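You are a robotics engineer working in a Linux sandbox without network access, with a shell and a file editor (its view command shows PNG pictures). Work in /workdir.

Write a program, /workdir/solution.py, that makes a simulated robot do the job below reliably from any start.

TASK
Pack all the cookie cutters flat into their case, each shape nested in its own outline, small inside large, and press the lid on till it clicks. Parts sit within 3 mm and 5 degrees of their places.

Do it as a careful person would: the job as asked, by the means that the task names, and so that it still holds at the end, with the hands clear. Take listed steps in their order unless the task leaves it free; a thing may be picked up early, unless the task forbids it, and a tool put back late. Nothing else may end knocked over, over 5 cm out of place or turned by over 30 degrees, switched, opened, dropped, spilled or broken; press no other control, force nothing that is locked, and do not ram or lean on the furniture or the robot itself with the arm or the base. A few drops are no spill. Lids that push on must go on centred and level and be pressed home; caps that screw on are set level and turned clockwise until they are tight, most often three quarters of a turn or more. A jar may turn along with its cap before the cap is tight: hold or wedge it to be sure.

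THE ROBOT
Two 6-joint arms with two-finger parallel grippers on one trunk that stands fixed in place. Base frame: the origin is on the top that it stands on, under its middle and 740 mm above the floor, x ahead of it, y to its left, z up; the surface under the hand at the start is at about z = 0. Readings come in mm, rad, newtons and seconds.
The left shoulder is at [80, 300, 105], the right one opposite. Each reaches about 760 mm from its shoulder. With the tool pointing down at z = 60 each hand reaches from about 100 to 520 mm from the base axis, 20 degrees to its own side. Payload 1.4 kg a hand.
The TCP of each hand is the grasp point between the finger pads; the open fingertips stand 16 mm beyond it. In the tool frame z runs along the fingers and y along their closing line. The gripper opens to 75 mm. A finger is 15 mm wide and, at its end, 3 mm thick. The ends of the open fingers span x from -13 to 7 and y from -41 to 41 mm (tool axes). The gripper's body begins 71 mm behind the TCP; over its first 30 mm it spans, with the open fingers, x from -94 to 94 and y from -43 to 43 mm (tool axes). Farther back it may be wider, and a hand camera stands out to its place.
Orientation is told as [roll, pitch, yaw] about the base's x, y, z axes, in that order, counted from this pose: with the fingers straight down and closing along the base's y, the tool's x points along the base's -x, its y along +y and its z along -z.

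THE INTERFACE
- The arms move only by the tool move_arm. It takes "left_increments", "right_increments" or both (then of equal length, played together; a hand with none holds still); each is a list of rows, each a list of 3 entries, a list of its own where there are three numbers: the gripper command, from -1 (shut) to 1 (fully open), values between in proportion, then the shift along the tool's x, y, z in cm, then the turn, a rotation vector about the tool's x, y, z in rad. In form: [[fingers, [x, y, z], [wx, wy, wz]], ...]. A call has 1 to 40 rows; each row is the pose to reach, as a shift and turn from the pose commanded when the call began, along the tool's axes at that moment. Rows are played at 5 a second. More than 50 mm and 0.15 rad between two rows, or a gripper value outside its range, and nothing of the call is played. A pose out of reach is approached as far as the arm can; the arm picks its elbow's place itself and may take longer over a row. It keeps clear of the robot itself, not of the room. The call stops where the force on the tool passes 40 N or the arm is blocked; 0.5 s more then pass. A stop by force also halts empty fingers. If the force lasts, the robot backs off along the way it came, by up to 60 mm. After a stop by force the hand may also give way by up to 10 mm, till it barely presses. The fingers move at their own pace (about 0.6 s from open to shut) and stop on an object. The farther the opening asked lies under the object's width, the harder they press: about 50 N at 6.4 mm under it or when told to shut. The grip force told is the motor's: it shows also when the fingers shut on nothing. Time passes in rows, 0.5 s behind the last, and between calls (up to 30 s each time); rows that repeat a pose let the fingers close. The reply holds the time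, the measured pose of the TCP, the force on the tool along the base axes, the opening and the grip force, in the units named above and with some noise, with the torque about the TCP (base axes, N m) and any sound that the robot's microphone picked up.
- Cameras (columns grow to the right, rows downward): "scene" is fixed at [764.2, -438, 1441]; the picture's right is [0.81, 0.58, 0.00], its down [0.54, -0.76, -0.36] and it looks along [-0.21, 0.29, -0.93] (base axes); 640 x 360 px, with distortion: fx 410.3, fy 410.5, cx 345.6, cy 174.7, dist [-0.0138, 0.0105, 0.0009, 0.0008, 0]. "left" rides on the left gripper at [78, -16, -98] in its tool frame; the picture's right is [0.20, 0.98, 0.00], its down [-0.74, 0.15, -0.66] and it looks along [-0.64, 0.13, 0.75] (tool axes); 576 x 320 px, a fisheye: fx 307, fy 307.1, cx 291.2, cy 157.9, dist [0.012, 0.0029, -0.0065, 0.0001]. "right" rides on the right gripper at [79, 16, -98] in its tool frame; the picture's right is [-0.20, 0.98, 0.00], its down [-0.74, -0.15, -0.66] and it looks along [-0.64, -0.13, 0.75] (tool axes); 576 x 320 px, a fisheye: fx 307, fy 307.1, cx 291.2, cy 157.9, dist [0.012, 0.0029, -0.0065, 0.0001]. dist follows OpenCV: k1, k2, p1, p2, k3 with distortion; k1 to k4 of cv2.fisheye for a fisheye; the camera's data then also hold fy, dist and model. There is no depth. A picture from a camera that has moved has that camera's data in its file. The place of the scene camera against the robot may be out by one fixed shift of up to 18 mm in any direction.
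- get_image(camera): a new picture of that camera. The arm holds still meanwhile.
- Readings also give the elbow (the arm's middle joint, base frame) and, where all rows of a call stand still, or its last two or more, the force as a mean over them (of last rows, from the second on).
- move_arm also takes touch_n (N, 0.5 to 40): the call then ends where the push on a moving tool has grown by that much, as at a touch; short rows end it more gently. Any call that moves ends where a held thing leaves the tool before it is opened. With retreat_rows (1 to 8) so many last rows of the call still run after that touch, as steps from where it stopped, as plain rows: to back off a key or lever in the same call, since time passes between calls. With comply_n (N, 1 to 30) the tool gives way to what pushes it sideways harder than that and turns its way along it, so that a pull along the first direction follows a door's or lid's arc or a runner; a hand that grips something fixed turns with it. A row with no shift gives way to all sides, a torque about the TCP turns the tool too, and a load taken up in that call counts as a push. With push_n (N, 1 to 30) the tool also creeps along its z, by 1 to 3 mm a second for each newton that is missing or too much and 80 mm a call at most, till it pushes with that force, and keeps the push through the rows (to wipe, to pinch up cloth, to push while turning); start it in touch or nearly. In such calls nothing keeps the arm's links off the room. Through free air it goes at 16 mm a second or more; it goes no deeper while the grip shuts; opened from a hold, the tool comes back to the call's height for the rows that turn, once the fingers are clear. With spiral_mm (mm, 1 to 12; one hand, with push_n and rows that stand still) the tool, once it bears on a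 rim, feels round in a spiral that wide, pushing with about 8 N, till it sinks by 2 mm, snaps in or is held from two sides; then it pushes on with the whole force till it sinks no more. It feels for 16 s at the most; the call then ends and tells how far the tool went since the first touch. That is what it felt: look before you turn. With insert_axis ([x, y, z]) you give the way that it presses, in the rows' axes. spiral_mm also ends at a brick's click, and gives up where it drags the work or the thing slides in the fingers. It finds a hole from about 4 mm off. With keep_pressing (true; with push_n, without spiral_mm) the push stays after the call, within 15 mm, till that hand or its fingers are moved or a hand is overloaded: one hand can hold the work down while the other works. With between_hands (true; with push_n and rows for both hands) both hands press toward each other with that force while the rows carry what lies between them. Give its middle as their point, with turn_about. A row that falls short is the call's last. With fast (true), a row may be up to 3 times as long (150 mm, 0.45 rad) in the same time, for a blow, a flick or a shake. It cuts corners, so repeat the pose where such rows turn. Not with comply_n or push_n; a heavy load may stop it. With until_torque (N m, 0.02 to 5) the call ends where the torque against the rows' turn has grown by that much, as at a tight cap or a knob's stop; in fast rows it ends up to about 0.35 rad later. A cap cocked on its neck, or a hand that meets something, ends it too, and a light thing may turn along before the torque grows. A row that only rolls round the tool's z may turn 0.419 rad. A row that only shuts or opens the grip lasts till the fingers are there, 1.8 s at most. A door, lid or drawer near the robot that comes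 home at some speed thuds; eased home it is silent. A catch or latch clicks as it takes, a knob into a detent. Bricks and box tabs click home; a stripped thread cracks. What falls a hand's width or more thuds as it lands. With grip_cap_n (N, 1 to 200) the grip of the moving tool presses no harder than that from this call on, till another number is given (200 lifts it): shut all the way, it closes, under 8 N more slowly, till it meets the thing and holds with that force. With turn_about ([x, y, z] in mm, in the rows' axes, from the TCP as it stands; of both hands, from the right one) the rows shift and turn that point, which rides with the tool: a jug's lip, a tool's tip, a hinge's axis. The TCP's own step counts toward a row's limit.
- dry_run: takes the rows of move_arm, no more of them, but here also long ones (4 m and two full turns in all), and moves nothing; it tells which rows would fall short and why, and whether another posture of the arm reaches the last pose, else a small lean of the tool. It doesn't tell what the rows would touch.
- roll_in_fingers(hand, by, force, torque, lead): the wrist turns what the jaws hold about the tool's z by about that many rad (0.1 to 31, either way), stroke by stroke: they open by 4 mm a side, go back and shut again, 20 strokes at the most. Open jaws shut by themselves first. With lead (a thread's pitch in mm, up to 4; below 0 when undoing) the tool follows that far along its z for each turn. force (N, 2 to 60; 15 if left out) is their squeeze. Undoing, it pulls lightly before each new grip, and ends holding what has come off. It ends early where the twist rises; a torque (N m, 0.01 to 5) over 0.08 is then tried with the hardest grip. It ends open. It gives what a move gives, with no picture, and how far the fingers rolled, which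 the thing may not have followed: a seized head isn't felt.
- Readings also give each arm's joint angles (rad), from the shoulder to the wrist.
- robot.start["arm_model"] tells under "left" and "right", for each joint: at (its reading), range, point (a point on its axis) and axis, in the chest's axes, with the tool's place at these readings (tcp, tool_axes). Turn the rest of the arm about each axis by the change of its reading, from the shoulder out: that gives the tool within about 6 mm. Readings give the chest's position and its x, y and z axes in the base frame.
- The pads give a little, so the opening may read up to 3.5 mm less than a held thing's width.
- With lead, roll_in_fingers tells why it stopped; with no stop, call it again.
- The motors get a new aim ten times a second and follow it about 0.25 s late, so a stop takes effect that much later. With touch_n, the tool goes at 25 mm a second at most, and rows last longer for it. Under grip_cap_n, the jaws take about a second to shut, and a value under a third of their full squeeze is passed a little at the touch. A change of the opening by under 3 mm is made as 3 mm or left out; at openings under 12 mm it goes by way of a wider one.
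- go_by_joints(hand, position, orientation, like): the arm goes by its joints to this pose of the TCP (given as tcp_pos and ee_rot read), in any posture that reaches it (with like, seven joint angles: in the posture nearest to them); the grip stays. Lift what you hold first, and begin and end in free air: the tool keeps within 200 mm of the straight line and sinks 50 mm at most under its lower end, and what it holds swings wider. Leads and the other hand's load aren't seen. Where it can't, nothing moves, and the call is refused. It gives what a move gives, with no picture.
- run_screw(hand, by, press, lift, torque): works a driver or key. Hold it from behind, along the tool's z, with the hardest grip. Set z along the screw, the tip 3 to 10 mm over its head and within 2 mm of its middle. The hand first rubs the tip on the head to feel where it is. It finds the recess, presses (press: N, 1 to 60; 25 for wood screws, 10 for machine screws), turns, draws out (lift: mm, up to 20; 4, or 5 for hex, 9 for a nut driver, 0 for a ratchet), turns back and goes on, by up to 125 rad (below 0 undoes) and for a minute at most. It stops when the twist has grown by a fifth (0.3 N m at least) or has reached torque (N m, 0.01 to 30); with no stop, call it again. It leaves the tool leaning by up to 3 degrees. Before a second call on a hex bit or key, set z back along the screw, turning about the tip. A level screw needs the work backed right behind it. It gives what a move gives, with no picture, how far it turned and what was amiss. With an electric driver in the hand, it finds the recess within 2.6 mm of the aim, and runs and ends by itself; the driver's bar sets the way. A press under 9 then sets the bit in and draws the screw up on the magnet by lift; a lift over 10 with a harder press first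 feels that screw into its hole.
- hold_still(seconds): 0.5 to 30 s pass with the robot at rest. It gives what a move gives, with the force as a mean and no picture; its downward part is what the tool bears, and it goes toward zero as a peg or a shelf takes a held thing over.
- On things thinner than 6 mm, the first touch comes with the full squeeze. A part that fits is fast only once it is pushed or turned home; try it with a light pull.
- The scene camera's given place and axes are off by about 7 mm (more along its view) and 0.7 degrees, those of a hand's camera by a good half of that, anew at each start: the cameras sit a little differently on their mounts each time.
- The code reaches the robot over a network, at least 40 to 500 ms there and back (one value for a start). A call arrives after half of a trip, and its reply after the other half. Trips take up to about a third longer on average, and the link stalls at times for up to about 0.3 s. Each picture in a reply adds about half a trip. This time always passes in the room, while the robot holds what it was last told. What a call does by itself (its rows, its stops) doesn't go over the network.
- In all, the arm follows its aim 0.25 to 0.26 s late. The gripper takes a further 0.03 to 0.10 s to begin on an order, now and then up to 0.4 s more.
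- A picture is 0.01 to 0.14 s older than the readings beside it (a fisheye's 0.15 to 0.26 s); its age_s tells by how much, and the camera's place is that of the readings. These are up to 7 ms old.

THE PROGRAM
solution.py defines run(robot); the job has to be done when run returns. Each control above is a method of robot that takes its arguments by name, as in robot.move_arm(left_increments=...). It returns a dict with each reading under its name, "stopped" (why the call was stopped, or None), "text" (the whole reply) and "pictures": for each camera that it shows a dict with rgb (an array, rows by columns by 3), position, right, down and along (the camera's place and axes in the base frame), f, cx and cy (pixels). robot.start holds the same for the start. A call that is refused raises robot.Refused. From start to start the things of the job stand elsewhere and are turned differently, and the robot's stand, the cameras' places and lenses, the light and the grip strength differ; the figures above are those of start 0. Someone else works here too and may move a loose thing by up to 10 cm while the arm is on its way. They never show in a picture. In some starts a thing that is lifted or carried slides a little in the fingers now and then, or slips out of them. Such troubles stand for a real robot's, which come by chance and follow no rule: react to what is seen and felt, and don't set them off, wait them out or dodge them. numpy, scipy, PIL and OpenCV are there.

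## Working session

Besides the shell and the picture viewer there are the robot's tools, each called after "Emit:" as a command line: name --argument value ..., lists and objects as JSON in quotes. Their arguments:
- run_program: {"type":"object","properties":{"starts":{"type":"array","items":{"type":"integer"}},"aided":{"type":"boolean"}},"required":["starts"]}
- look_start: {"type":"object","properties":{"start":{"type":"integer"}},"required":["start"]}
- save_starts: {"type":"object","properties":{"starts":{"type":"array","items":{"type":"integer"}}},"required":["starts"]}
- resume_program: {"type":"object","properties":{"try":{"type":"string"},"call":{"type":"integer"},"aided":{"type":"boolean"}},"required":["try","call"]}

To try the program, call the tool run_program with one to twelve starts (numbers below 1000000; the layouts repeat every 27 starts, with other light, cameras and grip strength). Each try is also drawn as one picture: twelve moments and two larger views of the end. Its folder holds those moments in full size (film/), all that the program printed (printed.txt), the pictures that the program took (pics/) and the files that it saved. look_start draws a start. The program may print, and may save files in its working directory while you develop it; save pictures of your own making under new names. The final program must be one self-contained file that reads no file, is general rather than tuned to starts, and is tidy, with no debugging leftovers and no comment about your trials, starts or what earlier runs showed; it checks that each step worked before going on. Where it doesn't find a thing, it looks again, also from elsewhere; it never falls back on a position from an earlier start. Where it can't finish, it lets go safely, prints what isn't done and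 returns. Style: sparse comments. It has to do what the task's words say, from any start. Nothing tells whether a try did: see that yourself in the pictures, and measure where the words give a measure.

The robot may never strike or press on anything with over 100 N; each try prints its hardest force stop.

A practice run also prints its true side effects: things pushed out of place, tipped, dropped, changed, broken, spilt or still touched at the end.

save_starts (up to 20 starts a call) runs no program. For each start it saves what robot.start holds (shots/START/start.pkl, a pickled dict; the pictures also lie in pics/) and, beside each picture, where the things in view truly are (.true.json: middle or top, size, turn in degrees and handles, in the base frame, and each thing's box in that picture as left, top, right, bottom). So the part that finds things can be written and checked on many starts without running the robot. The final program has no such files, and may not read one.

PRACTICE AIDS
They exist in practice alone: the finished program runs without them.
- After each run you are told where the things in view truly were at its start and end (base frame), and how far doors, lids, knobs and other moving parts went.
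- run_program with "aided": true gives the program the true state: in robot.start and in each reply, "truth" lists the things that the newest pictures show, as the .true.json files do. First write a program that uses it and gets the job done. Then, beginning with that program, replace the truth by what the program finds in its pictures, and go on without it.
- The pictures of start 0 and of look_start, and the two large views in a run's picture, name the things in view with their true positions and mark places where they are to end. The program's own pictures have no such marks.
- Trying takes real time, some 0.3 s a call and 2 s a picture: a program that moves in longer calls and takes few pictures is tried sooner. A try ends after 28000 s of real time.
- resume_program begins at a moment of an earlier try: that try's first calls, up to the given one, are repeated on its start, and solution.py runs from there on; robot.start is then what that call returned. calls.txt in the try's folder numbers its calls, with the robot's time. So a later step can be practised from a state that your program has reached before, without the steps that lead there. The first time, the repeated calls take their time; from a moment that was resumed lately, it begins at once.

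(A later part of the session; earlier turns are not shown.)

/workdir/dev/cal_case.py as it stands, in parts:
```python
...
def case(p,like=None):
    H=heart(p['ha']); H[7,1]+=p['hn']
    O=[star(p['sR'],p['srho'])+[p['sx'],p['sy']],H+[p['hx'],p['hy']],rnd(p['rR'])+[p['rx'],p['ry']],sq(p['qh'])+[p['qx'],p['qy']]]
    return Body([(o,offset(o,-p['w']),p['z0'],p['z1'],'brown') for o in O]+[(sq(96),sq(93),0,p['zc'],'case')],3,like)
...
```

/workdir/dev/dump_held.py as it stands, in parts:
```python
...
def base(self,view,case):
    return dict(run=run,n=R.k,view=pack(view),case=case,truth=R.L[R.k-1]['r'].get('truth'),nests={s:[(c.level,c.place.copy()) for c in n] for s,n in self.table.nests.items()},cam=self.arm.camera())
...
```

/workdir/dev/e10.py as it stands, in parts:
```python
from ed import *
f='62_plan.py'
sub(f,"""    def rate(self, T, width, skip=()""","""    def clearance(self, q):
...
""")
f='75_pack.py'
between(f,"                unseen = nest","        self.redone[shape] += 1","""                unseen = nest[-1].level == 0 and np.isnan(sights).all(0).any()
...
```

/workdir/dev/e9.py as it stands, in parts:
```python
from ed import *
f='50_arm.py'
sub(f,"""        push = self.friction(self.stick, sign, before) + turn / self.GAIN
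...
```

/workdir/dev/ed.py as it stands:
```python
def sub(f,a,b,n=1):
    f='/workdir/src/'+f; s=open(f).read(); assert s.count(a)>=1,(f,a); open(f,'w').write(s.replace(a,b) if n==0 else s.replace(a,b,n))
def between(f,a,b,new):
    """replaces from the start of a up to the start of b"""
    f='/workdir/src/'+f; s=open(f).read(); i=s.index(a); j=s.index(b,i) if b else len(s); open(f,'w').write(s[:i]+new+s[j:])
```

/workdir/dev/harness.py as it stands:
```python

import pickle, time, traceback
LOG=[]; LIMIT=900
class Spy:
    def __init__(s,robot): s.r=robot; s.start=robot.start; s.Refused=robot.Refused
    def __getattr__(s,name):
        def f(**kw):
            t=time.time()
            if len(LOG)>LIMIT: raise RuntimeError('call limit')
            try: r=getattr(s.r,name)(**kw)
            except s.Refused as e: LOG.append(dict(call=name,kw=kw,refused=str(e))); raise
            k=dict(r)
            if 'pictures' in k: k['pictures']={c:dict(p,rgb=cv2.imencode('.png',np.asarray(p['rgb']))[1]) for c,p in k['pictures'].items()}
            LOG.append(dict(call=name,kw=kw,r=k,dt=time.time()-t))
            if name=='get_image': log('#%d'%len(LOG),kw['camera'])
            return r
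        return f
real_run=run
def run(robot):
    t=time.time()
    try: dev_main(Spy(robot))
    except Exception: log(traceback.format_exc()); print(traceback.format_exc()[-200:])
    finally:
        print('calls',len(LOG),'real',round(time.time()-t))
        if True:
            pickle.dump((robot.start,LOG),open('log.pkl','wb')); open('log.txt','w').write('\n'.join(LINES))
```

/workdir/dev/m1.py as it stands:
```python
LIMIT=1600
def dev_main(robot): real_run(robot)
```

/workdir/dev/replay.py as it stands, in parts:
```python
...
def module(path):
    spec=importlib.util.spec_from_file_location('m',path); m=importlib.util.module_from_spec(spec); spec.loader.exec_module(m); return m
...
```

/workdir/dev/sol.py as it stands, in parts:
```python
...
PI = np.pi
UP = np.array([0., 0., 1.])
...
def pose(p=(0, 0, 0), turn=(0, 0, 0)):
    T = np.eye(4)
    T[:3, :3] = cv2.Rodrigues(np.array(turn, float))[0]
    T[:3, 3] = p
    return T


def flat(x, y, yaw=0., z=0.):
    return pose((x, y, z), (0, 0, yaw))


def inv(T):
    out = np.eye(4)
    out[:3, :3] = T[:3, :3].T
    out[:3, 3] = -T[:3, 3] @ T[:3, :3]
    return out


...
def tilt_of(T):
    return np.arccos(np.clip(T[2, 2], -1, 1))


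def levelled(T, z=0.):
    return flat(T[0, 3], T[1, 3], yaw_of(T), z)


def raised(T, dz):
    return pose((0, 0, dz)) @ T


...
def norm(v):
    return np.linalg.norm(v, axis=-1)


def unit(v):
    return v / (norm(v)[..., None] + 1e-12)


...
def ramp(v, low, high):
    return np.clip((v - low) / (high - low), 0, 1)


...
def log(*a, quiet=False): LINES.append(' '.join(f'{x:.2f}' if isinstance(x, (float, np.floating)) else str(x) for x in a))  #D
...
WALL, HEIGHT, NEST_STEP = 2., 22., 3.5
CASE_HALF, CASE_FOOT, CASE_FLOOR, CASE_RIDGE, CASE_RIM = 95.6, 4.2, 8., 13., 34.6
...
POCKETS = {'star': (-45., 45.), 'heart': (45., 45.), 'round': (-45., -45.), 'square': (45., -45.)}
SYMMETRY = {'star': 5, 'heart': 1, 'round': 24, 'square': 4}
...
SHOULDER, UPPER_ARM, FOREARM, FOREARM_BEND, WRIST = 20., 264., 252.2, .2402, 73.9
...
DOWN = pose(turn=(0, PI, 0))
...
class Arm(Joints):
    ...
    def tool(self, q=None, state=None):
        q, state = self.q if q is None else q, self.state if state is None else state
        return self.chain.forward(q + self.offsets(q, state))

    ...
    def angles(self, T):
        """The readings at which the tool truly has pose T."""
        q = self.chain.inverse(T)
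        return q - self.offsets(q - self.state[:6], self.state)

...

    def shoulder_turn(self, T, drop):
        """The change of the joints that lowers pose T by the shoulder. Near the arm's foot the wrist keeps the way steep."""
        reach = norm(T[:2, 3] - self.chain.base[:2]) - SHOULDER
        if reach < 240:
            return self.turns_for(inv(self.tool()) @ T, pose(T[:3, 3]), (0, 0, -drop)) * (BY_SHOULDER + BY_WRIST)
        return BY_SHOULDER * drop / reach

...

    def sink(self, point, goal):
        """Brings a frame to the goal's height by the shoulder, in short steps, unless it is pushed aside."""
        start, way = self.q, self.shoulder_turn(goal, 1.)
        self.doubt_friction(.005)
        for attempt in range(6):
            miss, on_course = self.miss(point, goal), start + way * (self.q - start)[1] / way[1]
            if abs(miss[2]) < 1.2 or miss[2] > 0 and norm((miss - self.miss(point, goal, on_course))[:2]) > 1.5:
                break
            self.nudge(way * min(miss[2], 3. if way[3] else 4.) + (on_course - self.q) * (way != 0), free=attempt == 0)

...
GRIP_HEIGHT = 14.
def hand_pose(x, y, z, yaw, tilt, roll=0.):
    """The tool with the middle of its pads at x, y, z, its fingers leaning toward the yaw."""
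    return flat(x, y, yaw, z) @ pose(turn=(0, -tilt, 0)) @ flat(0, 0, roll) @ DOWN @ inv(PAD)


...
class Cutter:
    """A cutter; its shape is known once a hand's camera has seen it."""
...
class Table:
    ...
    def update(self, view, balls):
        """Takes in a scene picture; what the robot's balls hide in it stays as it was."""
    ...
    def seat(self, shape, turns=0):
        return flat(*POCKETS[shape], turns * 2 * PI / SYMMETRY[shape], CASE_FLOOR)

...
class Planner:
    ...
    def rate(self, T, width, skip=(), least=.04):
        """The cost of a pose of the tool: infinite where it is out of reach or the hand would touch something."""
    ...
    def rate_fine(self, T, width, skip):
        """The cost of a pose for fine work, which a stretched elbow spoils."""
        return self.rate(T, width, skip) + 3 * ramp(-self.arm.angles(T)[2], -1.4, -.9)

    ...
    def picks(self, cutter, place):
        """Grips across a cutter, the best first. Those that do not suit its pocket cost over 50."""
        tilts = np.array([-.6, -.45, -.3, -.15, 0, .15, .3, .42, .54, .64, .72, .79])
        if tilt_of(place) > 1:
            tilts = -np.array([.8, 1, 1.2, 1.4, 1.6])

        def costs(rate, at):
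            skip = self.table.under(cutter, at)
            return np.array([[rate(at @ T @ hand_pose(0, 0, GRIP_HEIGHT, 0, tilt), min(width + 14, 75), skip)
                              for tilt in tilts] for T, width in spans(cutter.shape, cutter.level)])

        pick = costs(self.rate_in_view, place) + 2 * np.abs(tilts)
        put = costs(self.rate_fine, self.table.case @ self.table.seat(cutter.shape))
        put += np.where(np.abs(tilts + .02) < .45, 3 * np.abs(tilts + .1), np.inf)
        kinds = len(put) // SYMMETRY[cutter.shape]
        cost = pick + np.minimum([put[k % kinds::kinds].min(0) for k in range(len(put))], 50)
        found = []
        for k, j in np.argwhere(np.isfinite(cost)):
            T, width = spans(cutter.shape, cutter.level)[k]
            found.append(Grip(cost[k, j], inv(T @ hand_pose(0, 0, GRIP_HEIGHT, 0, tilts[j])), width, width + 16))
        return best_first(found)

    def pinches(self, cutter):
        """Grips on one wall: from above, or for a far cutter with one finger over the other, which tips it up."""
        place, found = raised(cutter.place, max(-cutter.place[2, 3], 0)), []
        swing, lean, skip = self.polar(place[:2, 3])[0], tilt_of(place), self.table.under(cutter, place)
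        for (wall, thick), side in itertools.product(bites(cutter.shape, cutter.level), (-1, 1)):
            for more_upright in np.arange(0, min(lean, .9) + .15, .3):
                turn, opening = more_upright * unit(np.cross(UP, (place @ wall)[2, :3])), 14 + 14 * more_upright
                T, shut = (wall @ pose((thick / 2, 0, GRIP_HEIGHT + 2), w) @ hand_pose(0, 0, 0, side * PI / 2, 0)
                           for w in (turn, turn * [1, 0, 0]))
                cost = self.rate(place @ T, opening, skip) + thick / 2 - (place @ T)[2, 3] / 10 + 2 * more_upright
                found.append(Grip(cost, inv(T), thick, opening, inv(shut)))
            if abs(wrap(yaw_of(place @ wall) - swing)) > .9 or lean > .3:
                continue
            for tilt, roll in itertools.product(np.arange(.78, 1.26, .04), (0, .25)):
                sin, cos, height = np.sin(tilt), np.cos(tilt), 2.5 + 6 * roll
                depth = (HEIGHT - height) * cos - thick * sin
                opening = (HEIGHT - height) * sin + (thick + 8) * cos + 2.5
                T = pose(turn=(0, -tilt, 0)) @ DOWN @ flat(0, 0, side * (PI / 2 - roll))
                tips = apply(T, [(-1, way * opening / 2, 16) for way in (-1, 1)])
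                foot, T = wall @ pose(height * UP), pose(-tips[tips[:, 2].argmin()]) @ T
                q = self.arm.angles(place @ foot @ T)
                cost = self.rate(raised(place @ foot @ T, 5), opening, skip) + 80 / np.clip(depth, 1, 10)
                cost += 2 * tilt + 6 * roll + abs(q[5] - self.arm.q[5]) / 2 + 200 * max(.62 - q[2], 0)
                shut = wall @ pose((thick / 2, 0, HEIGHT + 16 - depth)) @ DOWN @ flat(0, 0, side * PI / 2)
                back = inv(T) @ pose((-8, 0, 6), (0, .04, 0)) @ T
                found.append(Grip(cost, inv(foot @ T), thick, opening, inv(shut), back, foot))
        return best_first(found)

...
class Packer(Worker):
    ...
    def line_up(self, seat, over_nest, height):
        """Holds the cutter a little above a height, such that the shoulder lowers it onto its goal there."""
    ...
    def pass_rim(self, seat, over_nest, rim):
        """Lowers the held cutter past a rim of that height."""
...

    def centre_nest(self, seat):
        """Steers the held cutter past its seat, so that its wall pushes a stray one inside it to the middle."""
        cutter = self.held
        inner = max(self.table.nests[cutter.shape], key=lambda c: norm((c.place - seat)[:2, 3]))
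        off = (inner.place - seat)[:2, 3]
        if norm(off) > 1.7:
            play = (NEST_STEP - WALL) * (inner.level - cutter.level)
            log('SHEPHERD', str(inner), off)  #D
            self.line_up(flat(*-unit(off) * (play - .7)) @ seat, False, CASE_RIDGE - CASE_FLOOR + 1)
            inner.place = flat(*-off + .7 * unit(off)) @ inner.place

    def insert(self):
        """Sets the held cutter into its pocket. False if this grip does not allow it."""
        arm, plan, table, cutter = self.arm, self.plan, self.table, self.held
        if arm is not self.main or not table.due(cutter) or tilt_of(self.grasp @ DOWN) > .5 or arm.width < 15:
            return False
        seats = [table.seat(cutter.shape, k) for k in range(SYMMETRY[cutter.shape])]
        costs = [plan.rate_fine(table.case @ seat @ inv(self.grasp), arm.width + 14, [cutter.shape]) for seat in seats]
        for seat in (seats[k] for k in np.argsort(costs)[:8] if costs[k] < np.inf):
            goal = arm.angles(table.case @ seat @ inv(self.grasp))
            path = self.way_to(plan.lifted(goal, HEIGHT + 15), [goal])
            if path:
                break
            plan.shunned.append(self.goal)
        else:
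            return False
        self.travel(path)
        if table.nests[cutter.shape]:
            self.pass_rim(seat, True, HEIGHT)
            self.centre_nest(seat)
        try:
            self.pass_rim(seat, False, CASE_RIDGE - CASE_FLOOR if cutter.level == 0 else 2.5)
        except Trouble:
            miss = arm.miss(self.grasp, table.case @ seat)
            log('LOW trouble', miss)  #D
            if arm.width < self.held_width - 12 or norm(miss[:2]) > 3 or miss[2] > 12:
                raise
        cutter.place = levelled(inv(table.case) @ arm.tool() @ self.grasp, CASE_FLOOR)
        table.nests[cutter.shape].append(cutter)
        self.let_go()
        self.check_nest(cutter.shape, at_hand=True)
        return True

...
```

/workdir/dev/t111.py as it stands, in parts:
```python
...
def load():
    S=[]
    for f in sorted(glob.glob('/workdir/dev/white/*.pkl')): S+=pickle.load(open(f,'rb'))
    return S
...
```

```bash
cd /workdir/dev; cat > /tmp/e1.py <<'E'
from ed import *
sub('50_arm.py','''    def shoulder_turn(self, T, drop):
        """The change of the joints that lowers pose T by the shoulder. Near the arm's foot the wrist keeps the way steep."""
        reach = norm(T[:2, 3] - self.chain.base[:2]) - SHOULDER
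        if reach < 240:
''','''    def shoulder_turn(self, T, drop, plumb=False):
        """The change of the joints that lowers pose T by the shoulder. Near the arm's foot the wrist keeps the way plumb."""
        reach = norm(T[:2, 3] - self.chain.base[:2]) - SHOULDER
        if reach < 240 or plumb:
''')
sub('50_arm.py','''    def sink(self, point, goal):
        """Brings a frame to the goal's height by the shoulder, in short steps, unless it is pushed aside."""
        start, way = self.q, self.shoulder_turn(goal, 1.)
''','''    def sink(self, point, goal, plumb=False):
        """Brings a frame to the goal's height by the shoulder, in short steps, unless it is pushed aside."""
        start, way = self.q, self.shoulder_turn(goal, 1., plumb)
''')
between('75_pack.py','    def centre_nest(','    def insert(','''    def centre_nest(self, seat, rim):
        """Steers the held cutter past its seat, so that its wall pushes a stray one inside it to the middle."""
        cutter = self.held
        inner = max(self.table.nests[cutter.shape], key=lambda c: norm((c.place - seat)[:2, 3]))
        off = (inner.place - seat)[:2, 3]
        if norm(off) > 1.7:
            play = (NEST_STEP - WALL) * (inner.level - cutter.level)
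            log('SHEPHERD', str(inner), off)  #D
            self.line_up(flat(*-unit(off) * (play - .7)) @ seat, False, rim - 1)
            inner.place = flat(*-off + .7 * unit(off)) @ inner.place

    def settle(self, seat):
        """Takes the held cutter down to the floor of its pocket."""
        arm, nest = self.arm, self.table.nests[self.held.shape]
        rim = CASE_RIDGE - CASE_FLOOR if self.held.level == 0 else 2.5
        if nest:
            self.pass_rim(seat, True, HEIGHT)
        try:
            if nest:  # pushed high up, the inner ones would tip and jam
                arm.sink(self.grasp, raised(self.table.case @ seat, rim + 4), plumb=True)
                log('slid', arm.miss(self.grasp, self.table.case @ seat) * [1, 1, 1, 1e3, 1e3, 1e3])  #D
                self.centre_nest(seat, rim)
            self.pass_rim(seat, False, rim)
        except Trouble:
            miss = arm.miss(self.grasp, self.table.case @ seat)
            log('LOW trouble', miss)  #D
            if arm.width < self.held_width - 12 or norm(miss[:2]) > (6 if nest else 3) or miss[2] > (18 if nest else 12):
                raise
            arm.sink(self.grasp, self.table.case @ seat, plumb=True)

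''')
between('75_pack.py','''        if table.nests[cutter.shape]:
            self.pass_rim(seat, True, HEIGHT)''','        cutter.place = levelled(inv(table.case) @ arm.tool() @ self.grasp','''        self.settle(seat)
''')
sub('75_pack.py','tilt_of(self.grasp @ DOWN) > .5 or','tilt_of(self.grasp @ DOWN) > .63 or')
sub('62_plan.py','''        return self.rate(T, width, skip) + 3 * ramp(-self.arm.angles(T)[2], -1.4, -.9)''','''        return self.rate(T, width, skip) + np.interp(self.arm.angles(T)[2], (.6, .9, 1.4), (9, 3, 0))''')
sub('62_plan.py','np.where(np.abs(tilts + .02) < .45, 3 * np.abs(tilts + .1), np.inf)','np.where(np.abs(tilts - .04) < .52, 3 * np.abs(tilts + .1) + (tilts > .5), np.inf)')
sub('62_plan.py','''            for more_upright in np.arange(0, min(lean, .9) + .15, .3):
                turn, opening = more_upright * unit(np.cross(UP, (place @ wall)[2, :3])), 14 + 14 * more_upright
                T, shut = (wall @ pose((thick / 2, 0, GRIP_HEIGHT + 2), w) @ hand_pose(0, 0, 0, side * PI / 2, 0)
                           for w in (turn, turn * [1, 0, 0]))
                cost = self.rate(place @ T, opening, skip) + thick / 2 - (place @ T)[2, 3] / 10 + 2 * more_upright
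''','''            for more_upright, tilt in itertools.product(np.arange(0, min(lean, .9) + .15, .3), (0, .3, .5, .7, -.3)):
                turn, opening = more_upright * unit(np.cross(UP, (place @ wall)[2, :3])), 14 + 14 * more_upright
                T, shut = (wall @ pose((thick / 2, 0, GRIP_HEIGHT + 2), w) @ hand_pose(0, 0, 0, side * PI / 2, tilt)
                           for w in (turn, turn * [1, 0, 0]))
                cost = self.rate(place @ T, opening, skip) + thick / 2 - (place @ T)[2, 3] / 10 + 2 * (more_upright + abs(tilt))
''')
E
PYTHONPATH=. python3 /tmp/e1.py; cd ..; dev/build.sh dev/harness.py dev/m1.py; cd dev; cat > t131.py <<'E'
from replay import *
import sys,pickle,time
m=module('/workdir/dev/sol.py'); sys.modules['m']=m
globals().update({k:v for k,v in vars(m).items() if not k.startswith('__')})
job=pickle.load(open('/tmp/job276.pkl','rb')); t=job.table; plan=job.plan
c=[c for c in t.loose if c.level==2][0]; c.shape='heart'
t0=time.time(); G=plan.pinches(c); print(len(G),time.time()-t0)
for g in G[:6]: print(round(g.cost,2),g.width,g.opening,(job.arm.angles(c.place@inv(g.open))).round(2))
for shape in POCKETS:
  for level in (2,1,0):
    c=Cutter(level,flat(380,-330,.4),shape); t.loose=[c]; G=plan.picks(c,c.place)
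    g=G[0]; seats=[t.case@t.seat(shape,k)@inv(g.open) for k in range(SYMMETRY[shape])]; k=np.argmin([plan.rate_fine(T,g.width+14,[shape]) for T in seats])
    print(shape,level,round(g.cost,1),round(tilt_of(inv(g.open)@DOWN),2),job.arm.angles(seats[k]).round(2))
E
python3 t131.py
```

```text
21 0.08516526222229004
-0.02 5.718103590595554 14.0 [ 0.3  0.8  1.1  0.8 -0.4 -0.1]
0.24 5.729121585886286 14.0 [ 0.3  0.9  1.   0.9 -0.7 -0.6]
0.26 3.765346404113033 18.2 [ 0.6  1.   0.7  1.4  0.3 -1.7]
0.48 5.718103590595554 18.2 [ 0.4  0.7  1.2  0.7 -0.1 -0.1]
0.53 5.729121585886286 18.2 [ 0.4  0.8  1.1  0.8 -0.3 -0.6]
0.54 6.41006104824415 14.0 [ 0.4  0.9  0.9  0.9 -0.2  0.4]
star 2 2.3 0.15 [ 0.7  0.7  1.2  1.1  0.1 -1.8]
star 1 2.5 0.15 [ 0.7  0.7  1.2  1.1  0.1 -1.8]
star 0 2.6 0.0 [ 0.7  0.8  1.1  1.2 -0.  -1.8]
heart 2 8.7 0.54 [ 0.5  0.8  1.2  0.7 -0.2 -0.2]
heart 1 8.7 0.54 [ 0.5  0.8  1.2  0.7 -0.2 -0.2]
heart 0 8.7 0.54 [ 0.5  0.8  1.2  0.7 -0.2 -0.2]
round 2 1.0 0.0 [ 0.5  0.6  1.4  1.1 -0.  -1.8]
round 1 1.0 0.0 [ 0.5  0.6  1.4  1.1 -0.  -1.8]
round 0 1.0 0.0 [ 0.5  0.6  1.4  1.1 -0.  -1.8]
square 2 4.8 0.42 [0.4 0.8 1.2 0.8 0.1 0.4]
square 1 4.8 0.42 [0.4 0.8 1.2 0.8 0.1 0.4]
square 0 4.8 0.42 [0.4 0.8 1.2 0.8 0.1 0.4]
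```

Emit:
run_program --starts '[276,330,357,287,288,289,290,291]' --aided true

```text
start 276: the program ran to its end; ended at 1468 s after 1235 calls; force stops 0; side effects: none; picture: runs/057_start276/film.png
truly, at the start (base frame, mm): large star cutter middle [73.0, -132.0, 11.0], turned 39.0 degrees; medium star cutter middle [333.0, -105.0, 11.0], turned -92.0 degrees; small star cutter middle [485.0, 115.0, 11.0], turned -56.0 degrees; large heart cutter middle [614.0, -233.0, 11.0], turned -57.0 degrees; medium heart cutter middle [257.0, 14.0, 11.0], turned 72.0 degrees; small heart cutter middle [517.0, -244.0, 11.0], turned 140.0 degrees; large round cutter middle [803.0, -160.0, 11.0], turned 114.0 degrees; medium round cutter middle [422.0, -275.0, 11.0], turned 130.0 degrees; small round cutter middle [741.0, -325.0, 11.0], turned 137.0 degrees; tiny round cutter middle [257.0, -59.0, 11.0], turned -163.0 degrees; large square cutter middle [489.0, 215.0, 11.0], turned 108.0 degrees; medium square cutter middle [334.0, -383.0, 11.0], turned -94.0 degrees; small square cutter middle [255.0, 188.0, 11.0], turned 112.0 degrees; cutter case lid middle [793.0, 60.0, 21.0], turned 30.0 degrees; cookie cutter case middle [500.0, -80.0, 18.0], turned 0.0 degrees
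truly, at the end (base frame, mm): medium star cutter middle [454.0, -36.0, 19.0], turned 145.0 degrees; small star cutter middle [458.0, -34.0, 19.0], turned -71.0 degrees; cutter case lid middle [500.0, -79.0, 48.0], turned 90.0 degrees; cookie cutter case middle [500.0, -79.0, 18.0], turned 0.0 degrees
Trying again: the fingers did not get down beside the small star cutter.
Trying again: the medium heart cutter does not show in its pocket.
Trying again: the medium heart cutter does not show in its pocket.
Trying again: the medium heart cutter does not show in its pocket.
The cutters are packed and the lid has clicked shut.
calls 1235 real 2619

start 330: the program ran to its end; ended at 1856 s after 1130 calls; force stops 0; side effects: none; picture: runs/057_start330/film.png
truly, at the start (base frame, mm): large star cutter middle [73.0, -132.0, 11.0], turned 39.0 degrees; medium star cutter middle [333.0, -105.0, 11.0], turned -92.0 degrees; small star cutter middle [485.0, 115.0, 11.0], turned -56.0 degrees; large heart cutter middle [614.0, -233.0, 11.0], turned -57.0 degrees; medium heart cutter middle [257.0, 14.0, 11.0], turned 72.0 degrees; small heart cutter middle [517.0, -244.0, 11.0], turned 140.0 degrees; large round cutter middle [803.0, -160.0, 11.0], turned 114.0 degrees; medium round cutter middle [422.0, -275.0, 11.0], turned 130.0 degrees; small round cutter middle [741.0, -325.0, 11.0], turned 137.0 degrees; tiny round cutter middle [257.0, -59.0, 11.0], turned -163.0 degrees; large square cutter middle [489.0, 215.0, 11.0], turned 108.0 degrees; medium square cutter middle [334.0, -383.0, 11.0], turned -94.0 degrees; small square cutter middle [255.0, 188.0, 11.0], turned 112.0 degrees; cutter case lid middle [793.0, 60.0, 21.0],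 turned 30.0 degrees; cookie cutter case middle [500.0, -80.0, 18.0], turned 0.0 degrees
truly, at the end (base frame, mm): cutter case lid middle [500.0, -80.0, 48.0], turned 0.0 degrees
Trying again: the arm was stopped.
The tiny round cutter has slipped out of the fingers.
The cutters are packed and the lid has clicked shut.
calls 1130 real 2945

start 357: the program ran to its end; ended at 2305 s after 1601 calls; force stops 0; side effects: none; picture: runs/057_start357/film.png
truly, at the start (base frame, mm): large star cutter middle [73.0, -132.0, 11.0], turned 39.0 degrees; medium star cutter middle [333.0, -105.0, 11.0], turned -92.0 degrees; small star cutter middle [485.0, 115.0, 11.0], turned -56.0 degrees; large heart cutter middle [614.0, -233.0, 11.0], turned -57.0 degrees; medium heart cutter middle [257.0, 14.0, 11.0], turned 72.0 degrees; small heart cutter middle [517.0, -244.0, 11.0], turned 140.0 degrees; large round cutter middle [803.0, -160.0, 11.0], turned 114.0 degrees; medium round cutter middle [422.0, -275.0, 11.0], turned 130.0 degrees; small round cutter middle [741.0, -325.0, 11.0], turned 137.0 degrees; tiny round cutter middle [257.0, -59.0, 11.0], turned -163.0 degrees; large square cutter middle [489.0, 215.0, 11.0], turned 108.0 degrees; medium square cutter middle [334.0, -383.0, 11.0], turned -94.0 degrees; small square cutter middle [255.0, 188.0, 11.0], turned 112.0 degrees; cutter case lid middle [793.0, 60.0, 21.0], turned 30.0 degrees; cookie cutter case middle [500.0, -80.0, 18.0], turned 0.0 degrees
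truly, at the end (base frame, mm): large star cutter middle [453.0, -38.0, 19.0], turned 144.0 degrees; medium star cutter middle [456.0, -32.0, 19.0], turned 0.0 degrees; small star cutter middle [457.0, -34.0, 19.0], turned -72.0 degrees; large heart cutter middle [545.0, -34.0, 19.0], turned 0.0 degrees; medium heart cutter middle [546.0, -33.0, 19.0], turned 0.0 degrees; small heart cutter middle [547.0, -33.0, 19.0], turned 0.0 degrees; large round cutter middle [455.0, -125.0, 19.0], turned 174.0 degrees; medium round cutter middle [455.0, -124.0, 19.0], turned -103.0 degrees; small round cutter middle [455.0, -125.0, 19.0], turned 124.0 degrees; tiny round cutter middle [456.0, -125.0, 19.0], turned -128.0 degrees; large square cutter middle [545.0, -126.0, 19.0], turned 90.0 degrees; medium square cutter middle [546.0, -125.0, 19.0], turned 0.0 degrees; small square cutter middle [546.0, -125.0, 19.0], turned 0.0 degrees; cutter case lid middle [812.0, 75.0, 21.0], turned 33.0 degrees; cookie cutter case middle [500.0, -80.0, 18.0], turned 0.0 degrees
Trying again: the small square cutter is not where it was.
Trying again: the small square cutter is not where it was.
Trying again: the small square cutter is not where it was.
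Trying again: the small star cutter does not show in the fingers.
Trying again: the fingers missed the lid.
Trying again: the fingers missed the lid.
Trying again: the fingers missed the lid.
Trying again: the fingers missed the lid.
Trying again: the fingers missed the lid.
Trying again: the fingers missed the lid.
^^^^^^^^^^^^^^^^^^^^^^^^
  File "solution.py", line 2540, in f
    if len(LOG)>LIMIT: raise RuntimeError('call limit')
                       ^^^^^^^^^^^^^^^^^^^^^^^^^^^^^^^^
RuntimeError: call limit

calls 1601 real 3195

start 287: the program ran to its end; ended at 926 s after 808 calls; force stops 0; side effects: none; picture: runs/057_start287/film.png
truly, at the start (base frame, mm): large star cutter middle [414.0, 100.0, 11.0], turned 69.0 degrees; medium star cutter middle [283.0, -34.0, 11.0], turned -116.0 degrees; small star cutter middle [462.0, 26.0, 11.0], turned 117.0 degrees; large heart cutter middle [331.0, -354.0, 11.0], turned -33.0 degrees; medium heart cutter middle [363.0, 4.0, 11.0], turned -97.0 degrees; small heart cutter middle [642.0, -58.0, 11.0], turned -97.0 degrees; large round cutter middle [536.0, -340.0, 11.0], turned -67.0 degrees; medium round cutter middle [267.0, 84.0, 11.0], turned -62.0 degrees; small round cutter middle [801.0, -358.0, 11.0], turned 130.0 degrees; tiny round cutter middle [138.0, -160.0, 11.0], turned -28.0 degrees; large square cutter middle [388.0, -461.0, 11.0], turned -158.0 degrees; medium square cutter middle [95.0, -34.0, 11.0], turned -3.0 degrees; small square cutter middle [270.0, -171.0, 11.0], turned 171.0 degrees; cutter case lid middle [702.0, -578.0, 21.0], turned 35.0 degrees; cookie cutter case middle [438.0, -198.0, 18.0], turned -45.0 degrees
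truly, at the end (base frame, mm): large star cutter middle [436.0, -132.0, 19.0], turned 27.0 degrees; small star cutter middle [441.0, -135.0, 19.0], turned -117.0 degrees; medium heart cutter middle [505.0, -197.0, 19.0], turned -44.0 degrees; small heart cutter middle [505.0, -197.0, 19.0], turned -44.0 degrees; medium round cutter middle [375.0, -198.0, 19.0], turned -99.0 degrees; small round cutter middle [376.0, -198.0, 19.0], turned -86.0 degrees; cutter case lid middle [438.0, -198.0, 48.0], turned 45.0 degrees; cookie cutter case middle [438.0, -198.0, 18.0], turned -45.0 degrees
The cutters are packed and the lid has clicked shut.
calls 808 real 2124

start 288: the program ran to its end; ended at 1006 s after 777 calls; force stops 0; side effects: none; picture: runs/057_start288/film.png
truly, at the start (base frame, mm): large star cutter middle [231.0, 137.0, 11.0], turned 44.0 degrees; medium star cutter middle [278.0, -13.0, 11.0], turned -159.0 degrees; small star cutter middle [176.0, -198.0, 11.0], turned -86.0 degrees; large heart cutter middle [472.0, -417.0, 11.0], turned -52.0 degrees; medium heart cutter middle [195.0, -97.0, 11.0], turned 177.0 degrees; small heart cutter middle [345.0, -386.0, 11.0], turned 53.0 degrees; large round cutter middle [398.0, -620.0, 11.0], turned -126.0 degrees; medium round cutter middle [531.0, -85.0, 11.0], turned 167.0 degrees; small round cutter middle [642.0, -481.0, 11.0], turned 45.0 degrees; tiny round cutter middle [105.0, 20.0, 11.0], turned 124.0 degrees; large square cutter middle [526.0, -490.0, 11.0], turned 63.0 degrees; medium square cutter middle [242.0, -342.0, 11.0], turned 175.0 degrees; small square cutter middle [407.0, -18.0, 11.0], turned -28.0 degrees; cutter case lid middle [733.0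, -230.0, 21.0], turned -120.0 degrees; cookie cutter case middle [403.0, -233.0, 18.0], turned -45.0 degrees
truly, at the end (base frame, mm): large star cutter middle [403.0, -172.0, 19.0], turned 171.0 degrees; medium round cutter middle [339.0, -233.0, 19.0], turned 120.0 degrees; small square cutter middle [403.0, -297.0, 19.0], turned -45.0 degrees; cutter case lid middle [403.0, -233.0, 48.0], turned -135.0 degrees; cookie cutter case middle [403.0, -233.0, 18.0], turned -45.0 degrees
Trying again: the fingers did not get down beside the small round cutter.
Trying again: the fingers did not get down beside the small round cutter.
Trying again: the arm was stopped.
The cutters are packed and the lid has clicked shut.
calls 777 real 2018

start 289: the program ran to its end; ended at 807 s after 687 calls; force stops 0; side effects: none; picture: runs/057_start289/film.png
truly, at the start (base frame, mm): large star cutter middle [340.0, 56.0, 11.0], turned 60.0 degrees; medium star cutter middle [474.0, 26.0, 11.0], turned -96.0 degrees; small star cutter middle [210.0, -12.0, 11.0], turned 170.0 degrees; large heart cutter middle [277.0, -318.0, 11.0], turned -135.0 degrees; medium heart cutter middle [194.0, 195.0, 11.0], turned -22.0 degrees; small heart cutter middle [377.0, -399.0, 11.0], turned -112.0 degrees; large round cutter middle [527.0, -457.0, 11.0], turned -2.0 degrees; medium round cutter middle [70.0, -103.0, 11.0], turned 85.0 degrees; small round cutter middle [441.0, -291.0, 11.0], turned 57.0 degrees; tiny round cutter middle [89.0, 97.0, 11.0], turned 27.0 degrees; large square cutter middle [512.0, -340.0, 11.0], turned 36.0 degrees; medium square cutter middle [135.0, -161.0, 11.0], turned 70.0 degrees; small square cutter middle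 [552.0, -23.0, 11.0], turned -9.0 degrees; cutter case lid middle [706.0, -102.0, 21.0], turned -140.0 degrees; cookie cutter case middle [368.0, -127.0, 18.0], turned -45.0 degrees
truly, at the end (base frame, mm): large star cutter middle [365.0, -65.0, 19.0], turned 98.0 degrees; medium star cutter middle [370.0, -64.0, 19.0], turned -118.0 degrees; small square cutter middle [368.0, -191.0, 19.0], turned -45.0 degrees; cutter case lid middle [368.0, -127.0, 48.0], turned -135.0 degrees; cookie cutter case middle [368.0, -127.0, 18.0], turned -45.0 degrees
Trying again: the fingers did not get down beside the medium heart cutter.
The cutters are packed and the lid has clicked shut.
calls 687 real 1728

start 290: the program ran to its end; ended at 1061 s after 783 calls; force stops 0; side effects: none; picture: runs/057_start290/film.png
truly, at the start (base frame, mm): large star cutter middle [229.0, 43.0, 11.0], turned 162.0 degrees; medium star cutter middle [117.0, 21.0, 11.0], turned 176.0 degrees; small star cutter middle [267.0, -35.0, 11.0], turned -5.0 degrees; large heart cutter middle [561.0, -373.0, 11.0], turned 142.0 degrees; medium heart cutter middle [119.0, 194.0, 11.0], turned 179.0 degrees; small heart cutter middle [426.0, -412.0, 11.0], turned -119.0 degrees; large round cutter middle [623.0, -486.0, 11.0], turned 6.0 degrees; medium round cutter middle [143.0, -152.0, 11.0], turned -138.0 degrees; small round cutter middle [356.0, -376.0, 11.0], turned 76.0 degrees; tiny round cutter middle [255.0, 186.0, 11.0], turned 103.0 degrees; large square cutter middle [210.0, -301.0, 11.0], turned -173.0 degrees; medium square cutter middle [315.0, 137.0, 11.0], turned 106.0 degrees; small square cutter middle [470.0, 99.0, 11.0], turned -5.0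 degrees; cutter case lid middle [668.0, -44.0, 21.0], turned 7.0 degrees; cookie cutter case middle [368.0, -127.0, 18.0], turned -45.0 degrees
truly, at the end (base frame, mm): tiny round cutter middle [305.0, -127.0, 19.0], turned 56.0 degrees; medium square cutter middle [368.0, -190.0, 19.0], turned 45.0 degrees; small square cutter middle [368.0, -191.0, 19.0], turned -45.0 degrees; cutter case lid middle [368.0, -127.0, 48.0], turned 45.0 degrees; cookie cutter case middle [368.0, -127.0, 18.0], turned -45.0 degrees
Trying again: the arm was stopped.
The cutters are packed and the lid has clicked shut.
calls 783 real 2012

start 291: the program ran to its end; ended at 1258 s after 906 calls; force stops 0; side effects: none; picture: runs/057_start291/film.png
truly, at the start (base frame, mm): large star cutter middle [298.0, 212.0, 11.0], turned -75.0 degrees; medium star cutter middle [420.0, 6.0, 11.0], turned -90.0 degrees; small star cutter middle [473.0, -436.0, 11.0], turned 91.0 degrees; large heart cutter middle [423.0, -524.0, 11.0], turned -107.0 degrees; medium heart cutter middle [318.0, 23.0, 11.0], turned -150.0 degrees; small heart cutter middle [778.0, -365.0, 11.0], turned 75.0 degrees; large round cutter middle [708.0, -479.0, 11.0], turned -151.0 degrees; medium round cutter middle [272.0, -316.0, 11.0], turned 56.0 degrees; small round cutter middle [792.0, -263.0, 11.0], turned -28.0 degrees; tiny round cutter middle [60.0, -114.0, 11.0], turned 62.0 degrees; large square cutter middle [625.0, -396.0, 11.0], turned -24.0 degrees; medium square cutter middle [209.0, 106.0, 11.0], turned 25.0 degrees; small square cutter middle [281.0, -89.0, 11.0], turned -92.0 degrees; cutter case lid middle [700.0, -99.0, 21.0], turned -119.0 degrees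; cookie cutter case middle [438.0, -198.0, 18.0], turned -45.0 degrees
truly, at the end (base frame, mm): large star cutter middle [438.0, -138.0, 19.0], turned 171.0 degrees; medium star cutter middle [441.0, -135.0, 19.0], turned -117.0 degrees; medium heart cutter middle [502.0, -198.0, 19.0], turned -45.0 degrees; small heart cutter middle [504.0, -197.0, 19.0], turned -45.0 degrees; small round cutter middle [376.0, -198.0, 19.0], turned -83.0 degrees; cutter case lid middle [438.0, -198.0, 48.0], turned -135.0 degrees; cookie cutter case middle [438.0, -198.0, 18.0], turned -45.0 degrees
Trying again: the fingers did not get down beside the large star cutter.
Trying again: the fingers did not get down beside the large star cutter.
Trying again: the large star cutter is not where it was.
Trying again: the fingers did not get down beside the large round cutter.
Trying again: the fingers did not get down beside the large round cutter.
The cutters are packed and the lid has clicked shut.
calls 906 real 2223
```

```bash
cd /workdir; python3 dev/score.py 057_start{276,330,357,287,288,289,290,291} 2>&1 | tail -30; grep -n "^lid\|^pick lid\|^glide\|^take lid\|^dragged\|TROUBLE\|SHIFT" runs/057_start357/log.txt | cut -c1-150 | sed -n '5,90p'
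```

```text
057_start276 lahe 0.1; mehe 1.1; smhe 1.2; laro 0.0; mero 0.0; smro 1.0; tiro 1.0; lasq 1.0; mesq 1.0; smsq 1.0; last 1.3; mest 0.4; smst 1.4
057_start330 lahe 1.5; mehe 1.4; smhe 0.7; laro 1.0; mero 0.0; smro 1.0; tiro 0.0; lasq 1.0; mesq 1.0; smsq 1.0; last 1.4; mest 0.6; smst 0.9
057_start357 lahe 1.1; mehe 1.7; smhe 2.1; laro 0.0; mero 1.0; smro 0.0; tiro 1.0; lasq 1.0; mesq 1.0; smsq 1.0; last 0.6; mest 1.1; smst 0.5
057_start287 lahe 1.4; mehe 3.0; smhe 2.5; laro 1.4; mero 0.6; smro 1.6; tiro 1.6; lasq 1.1; mesq 2.0; smsq 1.2; last 0.7; mest 0.8; smst 1.4
057_start288 lahe 0.6; mehe 1.0; smhe 0.5; laro 0.4; mero 0.4; smro 1.6; tiro 1.6; lasq 1.1; mesq 1.1; smsq 0.4; last 0.6; mest 1.6; smst 2.4
057_start289 lahe 1.8; mehe 1.1; smhe 1.0; laro 1.7; mero 0.4; smro 0.6; tiro 0.6; lasq 1.1; mesq 1.1; smsq 0.4; last 1.2; mest 0.5; smst 1.2
057_start290 lahe 1.6; mehe 0.4; smhe 1.5; laro 1.7; mero 0.4; smro 0.6; tiro 0.6; lasq 1.1; mesq 0.6; smsq 0.4; last 0.4; mest 0.5; smst 0.7
057_start291 lahe 0.6; mehe 0.4; smhe 1.5; laro 0.4; mero 0.6; smro 1.6; tiro 0.6; lasq 0.6; mesq 1.2; smsq 1.2; last 0.8; mest 1.0; smst 0.7
379:TROUBLE the small star cutter does not show in the fingers 
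1580:lid 0.91 196 [  3.6 -13.6 -12.2   4.2  10.5 -13. ]
1600:SHIFT [16.7  3.7] 0.50 [20.  -8.7]
1610:lid 0.91 156 [-14.3   9.   -7.7  19.7  -0.   26.2]
1611:pick lid [811.3  61.1  -1. ] cost 4.46 q [ -321.4  1205.1   976.3  -301.1  -234.  -1621.9] tilt 1.32 26
1616:lid 1.00 86 [ -1.5  -0.    0.2 -18.9  -1.2  -8.6]
1621:lid 0.83 89 [ 0.   0.4  0.2 -8.6  3.3  1.2]
1623:glide [ 0.3  0.4 -1.4] 0.91
1625:glide [ 0.   0.1 -0.2] 0.84
1627:glide [-0.1 -1.4 -0.4] 0.76
1629:glide [ 0.1  0.1 -0.3] 0.65
1631:glide [ 0.2  1.5 -1.3] 0.50
1632:take lid 15 16.50 [ 1.4 -2.9 -1.2]
1635:dragged [799.9  91. ] 0.00 -3.68
1657:SHIFT [-15.1  -3.2] 0.50 [-10.1 -17.9]
1667:lid 0.95 203 [  7.2 -25.2  -5.4   4.   -1.2 -13.6]
1687:SHIFT [12.6  6.6] 0.51 [17.5 -8.3]
1697:lid 0.92 155 [-4.   1.8 -4.6 13.9 -2.1 26.1]
1698:pick lid [814.9  76.3  -0.8] cost 4.38 q [ -302.3  1208.1   976.8  -306.7  -239.  -1625.8] tilt 1.32 26
1703:lid 1.00 86 [ -0.    0.6   0.5 -10.4  -0.7  -5.1]
1708:lid 0.90 95 [ 0.1  0.4 -0.  -5.5  0.9 -0. ]
1710:glide [ 0.6  1.3 -2.5] 0.90
1712:glide [ 1.1  0.4 -0.1] 0.84
1714:glide [ 0.   0.5 -0.5] 0.74
1716:glide [ 0.3 -0.8 -0.5] 0.64
1718:glide [-0.7 -0.6 -3.2] 0.49
1719:take lid 15 15.00 [ 3.4 -2.   0.2]
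1722:dragged [810.1  89.1] 0.00 -0.40
1744:SHIFT [-12.4  -6.4] 0.50 [-12.9 -23.7]
1754:lid 0.90 191 [  8.3 -23.4  -6.5  15.2 -10.7 -16.4]
1774:SHIFT [11.8  7.4] 0.51 [16.9 -7.2]
1784:lid 0.91 151 [-5.3  7.1 -2.9 13.6 -2.3  7.3]
1785:pick lid [823.5  77.5  -0.5] cost 6.80 q [ -298.   1255.    881.3  -258.2  -238.1 -1624. ] tilt 1.32 26
1790:lid 1.00 87 [ -0.2  -0.1   0.5 -11.6  -0.6  -3.9]
1795:lid 0.92 99 [ 0.3  0.8  0.1 -0.9  4.8  3.8]
1798:glide [ 0.7  1.6 -4.7] 0.79
1800:glide [0.5 1.1 0.6] 0.68
1802:glide [-0.2  0.4 -3.7] 0.54
1804:glide [ 2.1 -0.5  1.2] 0.35
1805:take lid 15 0.00 [-0.   0.7  1.6]
1807:TROUBLE the fingers missed the lid 
1830:SHIFT [-12.   -7.6] 0.49 [ -7.1 -20.8]
1840:lid 0.90 186 [ 7.1 -7.  -5.1  5.9 -9.7 -6.8]
1860:SHIFT [12.4  8. ] 0.51 [17.3 -6.8]
1870:lid 0.91 152 [-4.1  5.3 -2.4 11.3 -2.2  6.3]
1871:pick lid [828.   77.8  -0.4] cost 9.01 q [ -298.2  1257.5   876.1  -255.5  -239.3 -1624.3] tilt 1.32 26
1876:lid 0.96 86 [-0.6  0.4  0.5 -9.9 -0.8 -2.5]
1881:lid 0.88 93 [-0.   0.9  0.  -3.7  4.8  2.1]
1883:glide [ 0.5  0.5 -2.5] 0.80
1885:glide [1.  1.3 0.5] 0.69
1887:glide [-0.5  0.2 -1.9] 0.53
1889:glide [ 2.7 -2.5  3. ] 0.41
1890:take lid 15 0.20 [-1.   3.4 -2. ]
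1892:TROUBLE the fingers missed the lid 
1915:SHIFT [-12.  -8.] 0.50 [ -9.7 -23.8]
1925:lid 0.91 187 [ 12.   -7.9  -8.2 -13.4   3.4 -19.7]
1945:SHIFT [12.2  8.5] 0.51 [17.5 -6.3]
1955:lid 0.92 156 [-12.4   6.3  -1.3  10.9  -3.7  26.8]
1956:pick lid [828.6  78.   -0.3] cost 9.30 q [ -298.6  1260.8   869.6  -253.1  -239.4 -1623.6] tilt 1.32 26
1961:lid 0.98 86 [-0.9  0.8  0.3 -9.9  0.7 -5.8]
1966:lid 0.83 88 [ 0.3  0.3 -0.2 -2.5  4.6  1.8]
1968:glide [ 0.9  2.8 -0.8] 0.78
1970:glide [ 0.9 -0.6 -0. ] 0.68
1972:glide [-0.2 -0.3 -2.2] 0.52
1974:glide [ 4.  -0.5 -2.6] 0.41
1975:take lid 15 0.00 [-1.7  2.3  4.3]
1977:TROUBLE the fingers missed the lid 
2001:SHIFT [-12.1  -8.4] 0.49 [ -9.7 -23.7]
2011:lid 0.90 187 [  3.7  -4.1  -4.5   6.8 -10.9  -6.8]
2031:SHIFT [12.2  8.3] 0.51 [17.6 -6.4]
2041:lid 0.90 151 [-3.3  6.2 -2.  12.2 -2.4  8.1]
2042:pick lid [828.1  79.   -0.3] cost 8.82 q [-269.9 1255.2  881.5 -258.8  252.5 1647.1] tilt 1.32 26
2047:lid 0.69 74 [-2.1 -2.   1.2 -4.4  3.2 -4.7]
2052:lid 0.65 59 [-5.8  5.4  2.8 18.5  1.2  6.2]
2056:glide [ 0.  -1.4 -2. ] 0.88
2058:glide [-0.  -1.4 -0.1] 0.78
2060:glide [0.7 0.9 0.1] 0.66
2062:glide [ 0.8 -0.4  0.4] 0.50
2063:take lid 15 0.00 [ 0.2 -0.5 -1.2]
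2065:TROUBLE the fingers missed the lid 
2089:SHIFT [-11.9  -8.7] 0.50 [ -9.3 -24.1]
2099:lid 0.89 183 [  9.9  -8.8  -5.9   3.7 -10.5 -13. ]
2119:SHIFT [14.5  8.8] 0.51 [17.2 -6.3]
2129:lid 0.91 151 [-3.3  7.6 -1.6  6.9 -3.1 10.6]
2130:pick lid [830.   79.9  -0.4] cost 9.63 q [ -298.2  1257.9   872.1  -250.5  -237.8 -1621.7] tilt 1.32 26
2135:lid 0.97 90 [ -0.5   0.4   0.4 -11.5  -0.   -2. ]
```

```bash
cd /workdir; grep -h "^slid" runs/057_*/log.txt | tr -d '[]' | awk '{printf "%s %s %s %s %s | ", $2,$3,$4,$5,$6; if (NR%4==0) print ""}'; echo; grep -c SHEPHERD runs/057_*/log.txt; grep -n "LOW trouble" runs/057_*/log.txt; n=$(grep -n "medium heart cutter does not show" runs/057_start276/log.txt | head -1 | cut -d: -f1); sed -n "$((n-45)),$((n+3))p" runs/057_start276/log.txt | grep -v "^nudge\|^follow" | cut -c1-150
```

```text
-1.4 -1.1 6.7 -41.5 15.8 | 0.3 -5.1 5.5 -40.9 -4.6 | -2.9 -0.4 5.4 -16.9 33.8 | -0.3 1. 6.6 -34.2 -1.7 | 
-3.7 -1.2 7.6 -13.7 47.6 | -0.3 0.5 9.6 31.2 3.7 | 2.2 6.1 9.1 -1.7 17.8 | -1.2 -0.1 8.2 -16.8 18.2 | 
0. 0. 7.8 -11.4 44.6 | -2.3 1.8 9. 12.4 37.4 | 0.5 0.1 8.9 33.6 -28.3 | 0.6 -1.4 6.4 -42.4 -16.6 | 
-2.3 -2.7 6.6 -40.2 29.5 | 0.1 -1.2 5.4 -39.4 20.3 | -0.2 -0.8 6.4 -48. 28.4 | -1.6 -2. 8.3 -42.9 28.5 | 
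-1.4 -0.2 9.4 -19. 40. | 0.2 -1.8 13.2 -68.9 -41.4 | -1.5 0.5 10.1 -29. 18.2 | -1.7 -1.5 7.6 -50.6 57.6 | 
-1.4 -2.1 8.8 -34.1 37.3 | -1.8 -0.7 5.8 -30.3 43.7 | -2.5 -1.9 5.6 -48.4 26.3 | -1. -1.4 7.3 -47.8 38.1 | 
-1.1 -0.3 9.3 -68.9 0.9 | -2.3 -2.1 10. -46.7 49.8 | 1.3 0.9 8.5 47.1 -26.7 | 1.1 -1.4 9.8 -37.2 -39. | 
-0.8 -1.2 6.7 -81. 25.8 | -0.6 -1.6 7.6 -48.2 14.7 | -0.9 -1.3 7.1 -51. 23.2 | -0.2 -2.1 7.7 -28.7 14.6 | 
-1.4 0.5 5.9 -16.6 36.5 | 0.4 -1.4 9.5 -36.3 5.7 | -2.1 1.2 10.2 26.3 47.5 | -0.5 2.2 9.6 40.8 10.2 | 
0.6 -1.2 10.2 -62.7 -32.9 | -1.1 -4.4 5.7 -65.8 20.2 | -1.5 2.8 7.9 32.9 28.9 | -0.6 -0.9 7.8 -27.9 21.8 | 
0.1 -1.9 6.9 -52.6 15.3 | -1.6 -2.5 6.6 -35.9 30.2 | -1.2 1.1 8.5 22.3 39.4 | -2.2 -3. 10.2 -45. 21.2 | 
-1. 0.5 9.9 -63.1 1.3 | -1.5 -0.5 9.1 -36.7 54.6 | -1. -1.5 7.3 -32.4 21.4 | -0.4 -1. 6.1 -28.5 20.6 | 
-1.9 -2.2 6.5 -33.5 27.3 | -1.3 -1.7 7.3 -37.8 29.9 | -2.4 0.9 7.6 11.5 40.9 | -1.9 -0.2 9.7 -26. 21.4 | 
0.9 -2.1 8.5 -43. 6.6 | -1.6 -1.1 9.8 -11.4 20.7 | -1.1 -0.2 9.6 -2.1 48.7 | -2.6 -0.5 7.1 1.7 60.7 | 
0.2 -3. 6.5 -23.3 0.3 | 0.8 -2.2 5.5 -46.8 -2.5 | -2.6 -0.2 5.8 -25.5 55.4 | -1.4 -1.2 7.1 -19.3 21.4 | 
-0.1 0.7 9.9 24.9 8.1 | -1. -0.4 9. -19.3 21.6 | 0.2 0.1 12.2 -16.4 -58.1 | -0.5 0.3 9.4 22.6 31.1 | 
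-0.4 -0.8 3.3 -57.2 18.4 | 0.8 2.3 5.6 36.8 -3.8 | -0. 1.4 7.6 45.5 3.5 | -2. -1.3 6.7 -19.7 33.5 | 
-1.1 3.3 6.2 45.1 8.9 | -0.9 -1.1 10.7 27.2 9.4 | -1.1 -0.1 8.8 -14.2 27.2 | -2. -1.3 7.9 -11.8 52.5 | 
-1.3 -0.1 8.5 -1.3 39.8 | 
runs/057_start276/log.txt:3
runs/057_start287/log.txt:2
runs/057_start288/log.txt:0
runs/057_start289/log.txt:1
runs/057_start290/log.txt:0
runs/057_start291/log.txt:0
runs/057_start330/log.txt:1
runs/057_start357/log.txt:0
runs/057_start276/log.txt:714:LOW trouble [ 4.4  3.2 12.3 -0.   0.   0. ]
at grasp [ -0.2  -1.2   0.7 -19.   10.6  -2.5]
take large heart cutter 51.48 51.00 [-0.3 -1.5  0.6]
#665 right
held 0.86 95 [  0.8   0.9   0.1  11.7 -11.5   5.3]
#669 right
case 0.76 119 [ 0.4  2.5  1.5 11.  -4.9 -8.3]
held 0.94 103 [-0.7 -0.3  0.4  5.1 -0.   3.9]
  nest 1 True 0.95 0.51 52 [ 2.1  4.1 -0.1  5.  -3.9 11.2]
line up 21.00 13.33 [ -5.4  -6.8   7.4  11.3 -28.9   9.1] 16.21
#676 right
case 0.75 109 [-1.   1.3 -0.2  5.2  1.3  3.9]
held 0.93 102 [-0.1 -0.1  0.  -0.8  0.9 -3. ]
  nest 1 False 1.00 0.98 56 [ 2.   4.2 -0.1  4.5 -1.4  9.7]
line up 21.00 7.42 [ 2.4 -0.8  1.4  4.3 -0.2 -3.2] 4.62
#679 right
case 0.73 110 [ 0.   0.8  0.2  4.1 -1.1  1.5]
held 0.94 103 [ 0.8  0.6 -0.3  0.6 -3.2  4.4]
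  nest 1 False 0.94 0.94 29 [ 2.   4.   0.1  0.6 -0.2  5.8]
line up 21.00 4.72 [ 0.1  0.6 -0.  10.   7.6 11.6] 1.22
#682 right
case 0.73 114 [-0.2  0.6  0.2  3.6 -1.6  0.3]
held 0.88 97 [-0.6 -0.4  0.2 -2.   2.9 -4.5]
  nest 1 False 0.73 0.23 8 [ 0.9  3.4  0.   0.7  0.2 14.7]
passed 22.00 [-2.4 -0.8 18.6  5.7 16.2 11.8]
#687 right
case 0.77 97 [ 0.8  0.1 -0.6  4.1  3.6  3.2]
held 0.95 104 [ 0.4  0.3 -0.2  1.6 -2.   1.6]
  nest 1 True 0.43 0.08 24 [  5.    7.6   0.1   0.3  -1.6 -28.1]
TROUBLE the medium heart cutter does not show in its pocket 
#689 right
held 0.94 103 [ 0.   0.  -0.   0.2 -0.3 -0.2]
#690 scene
```

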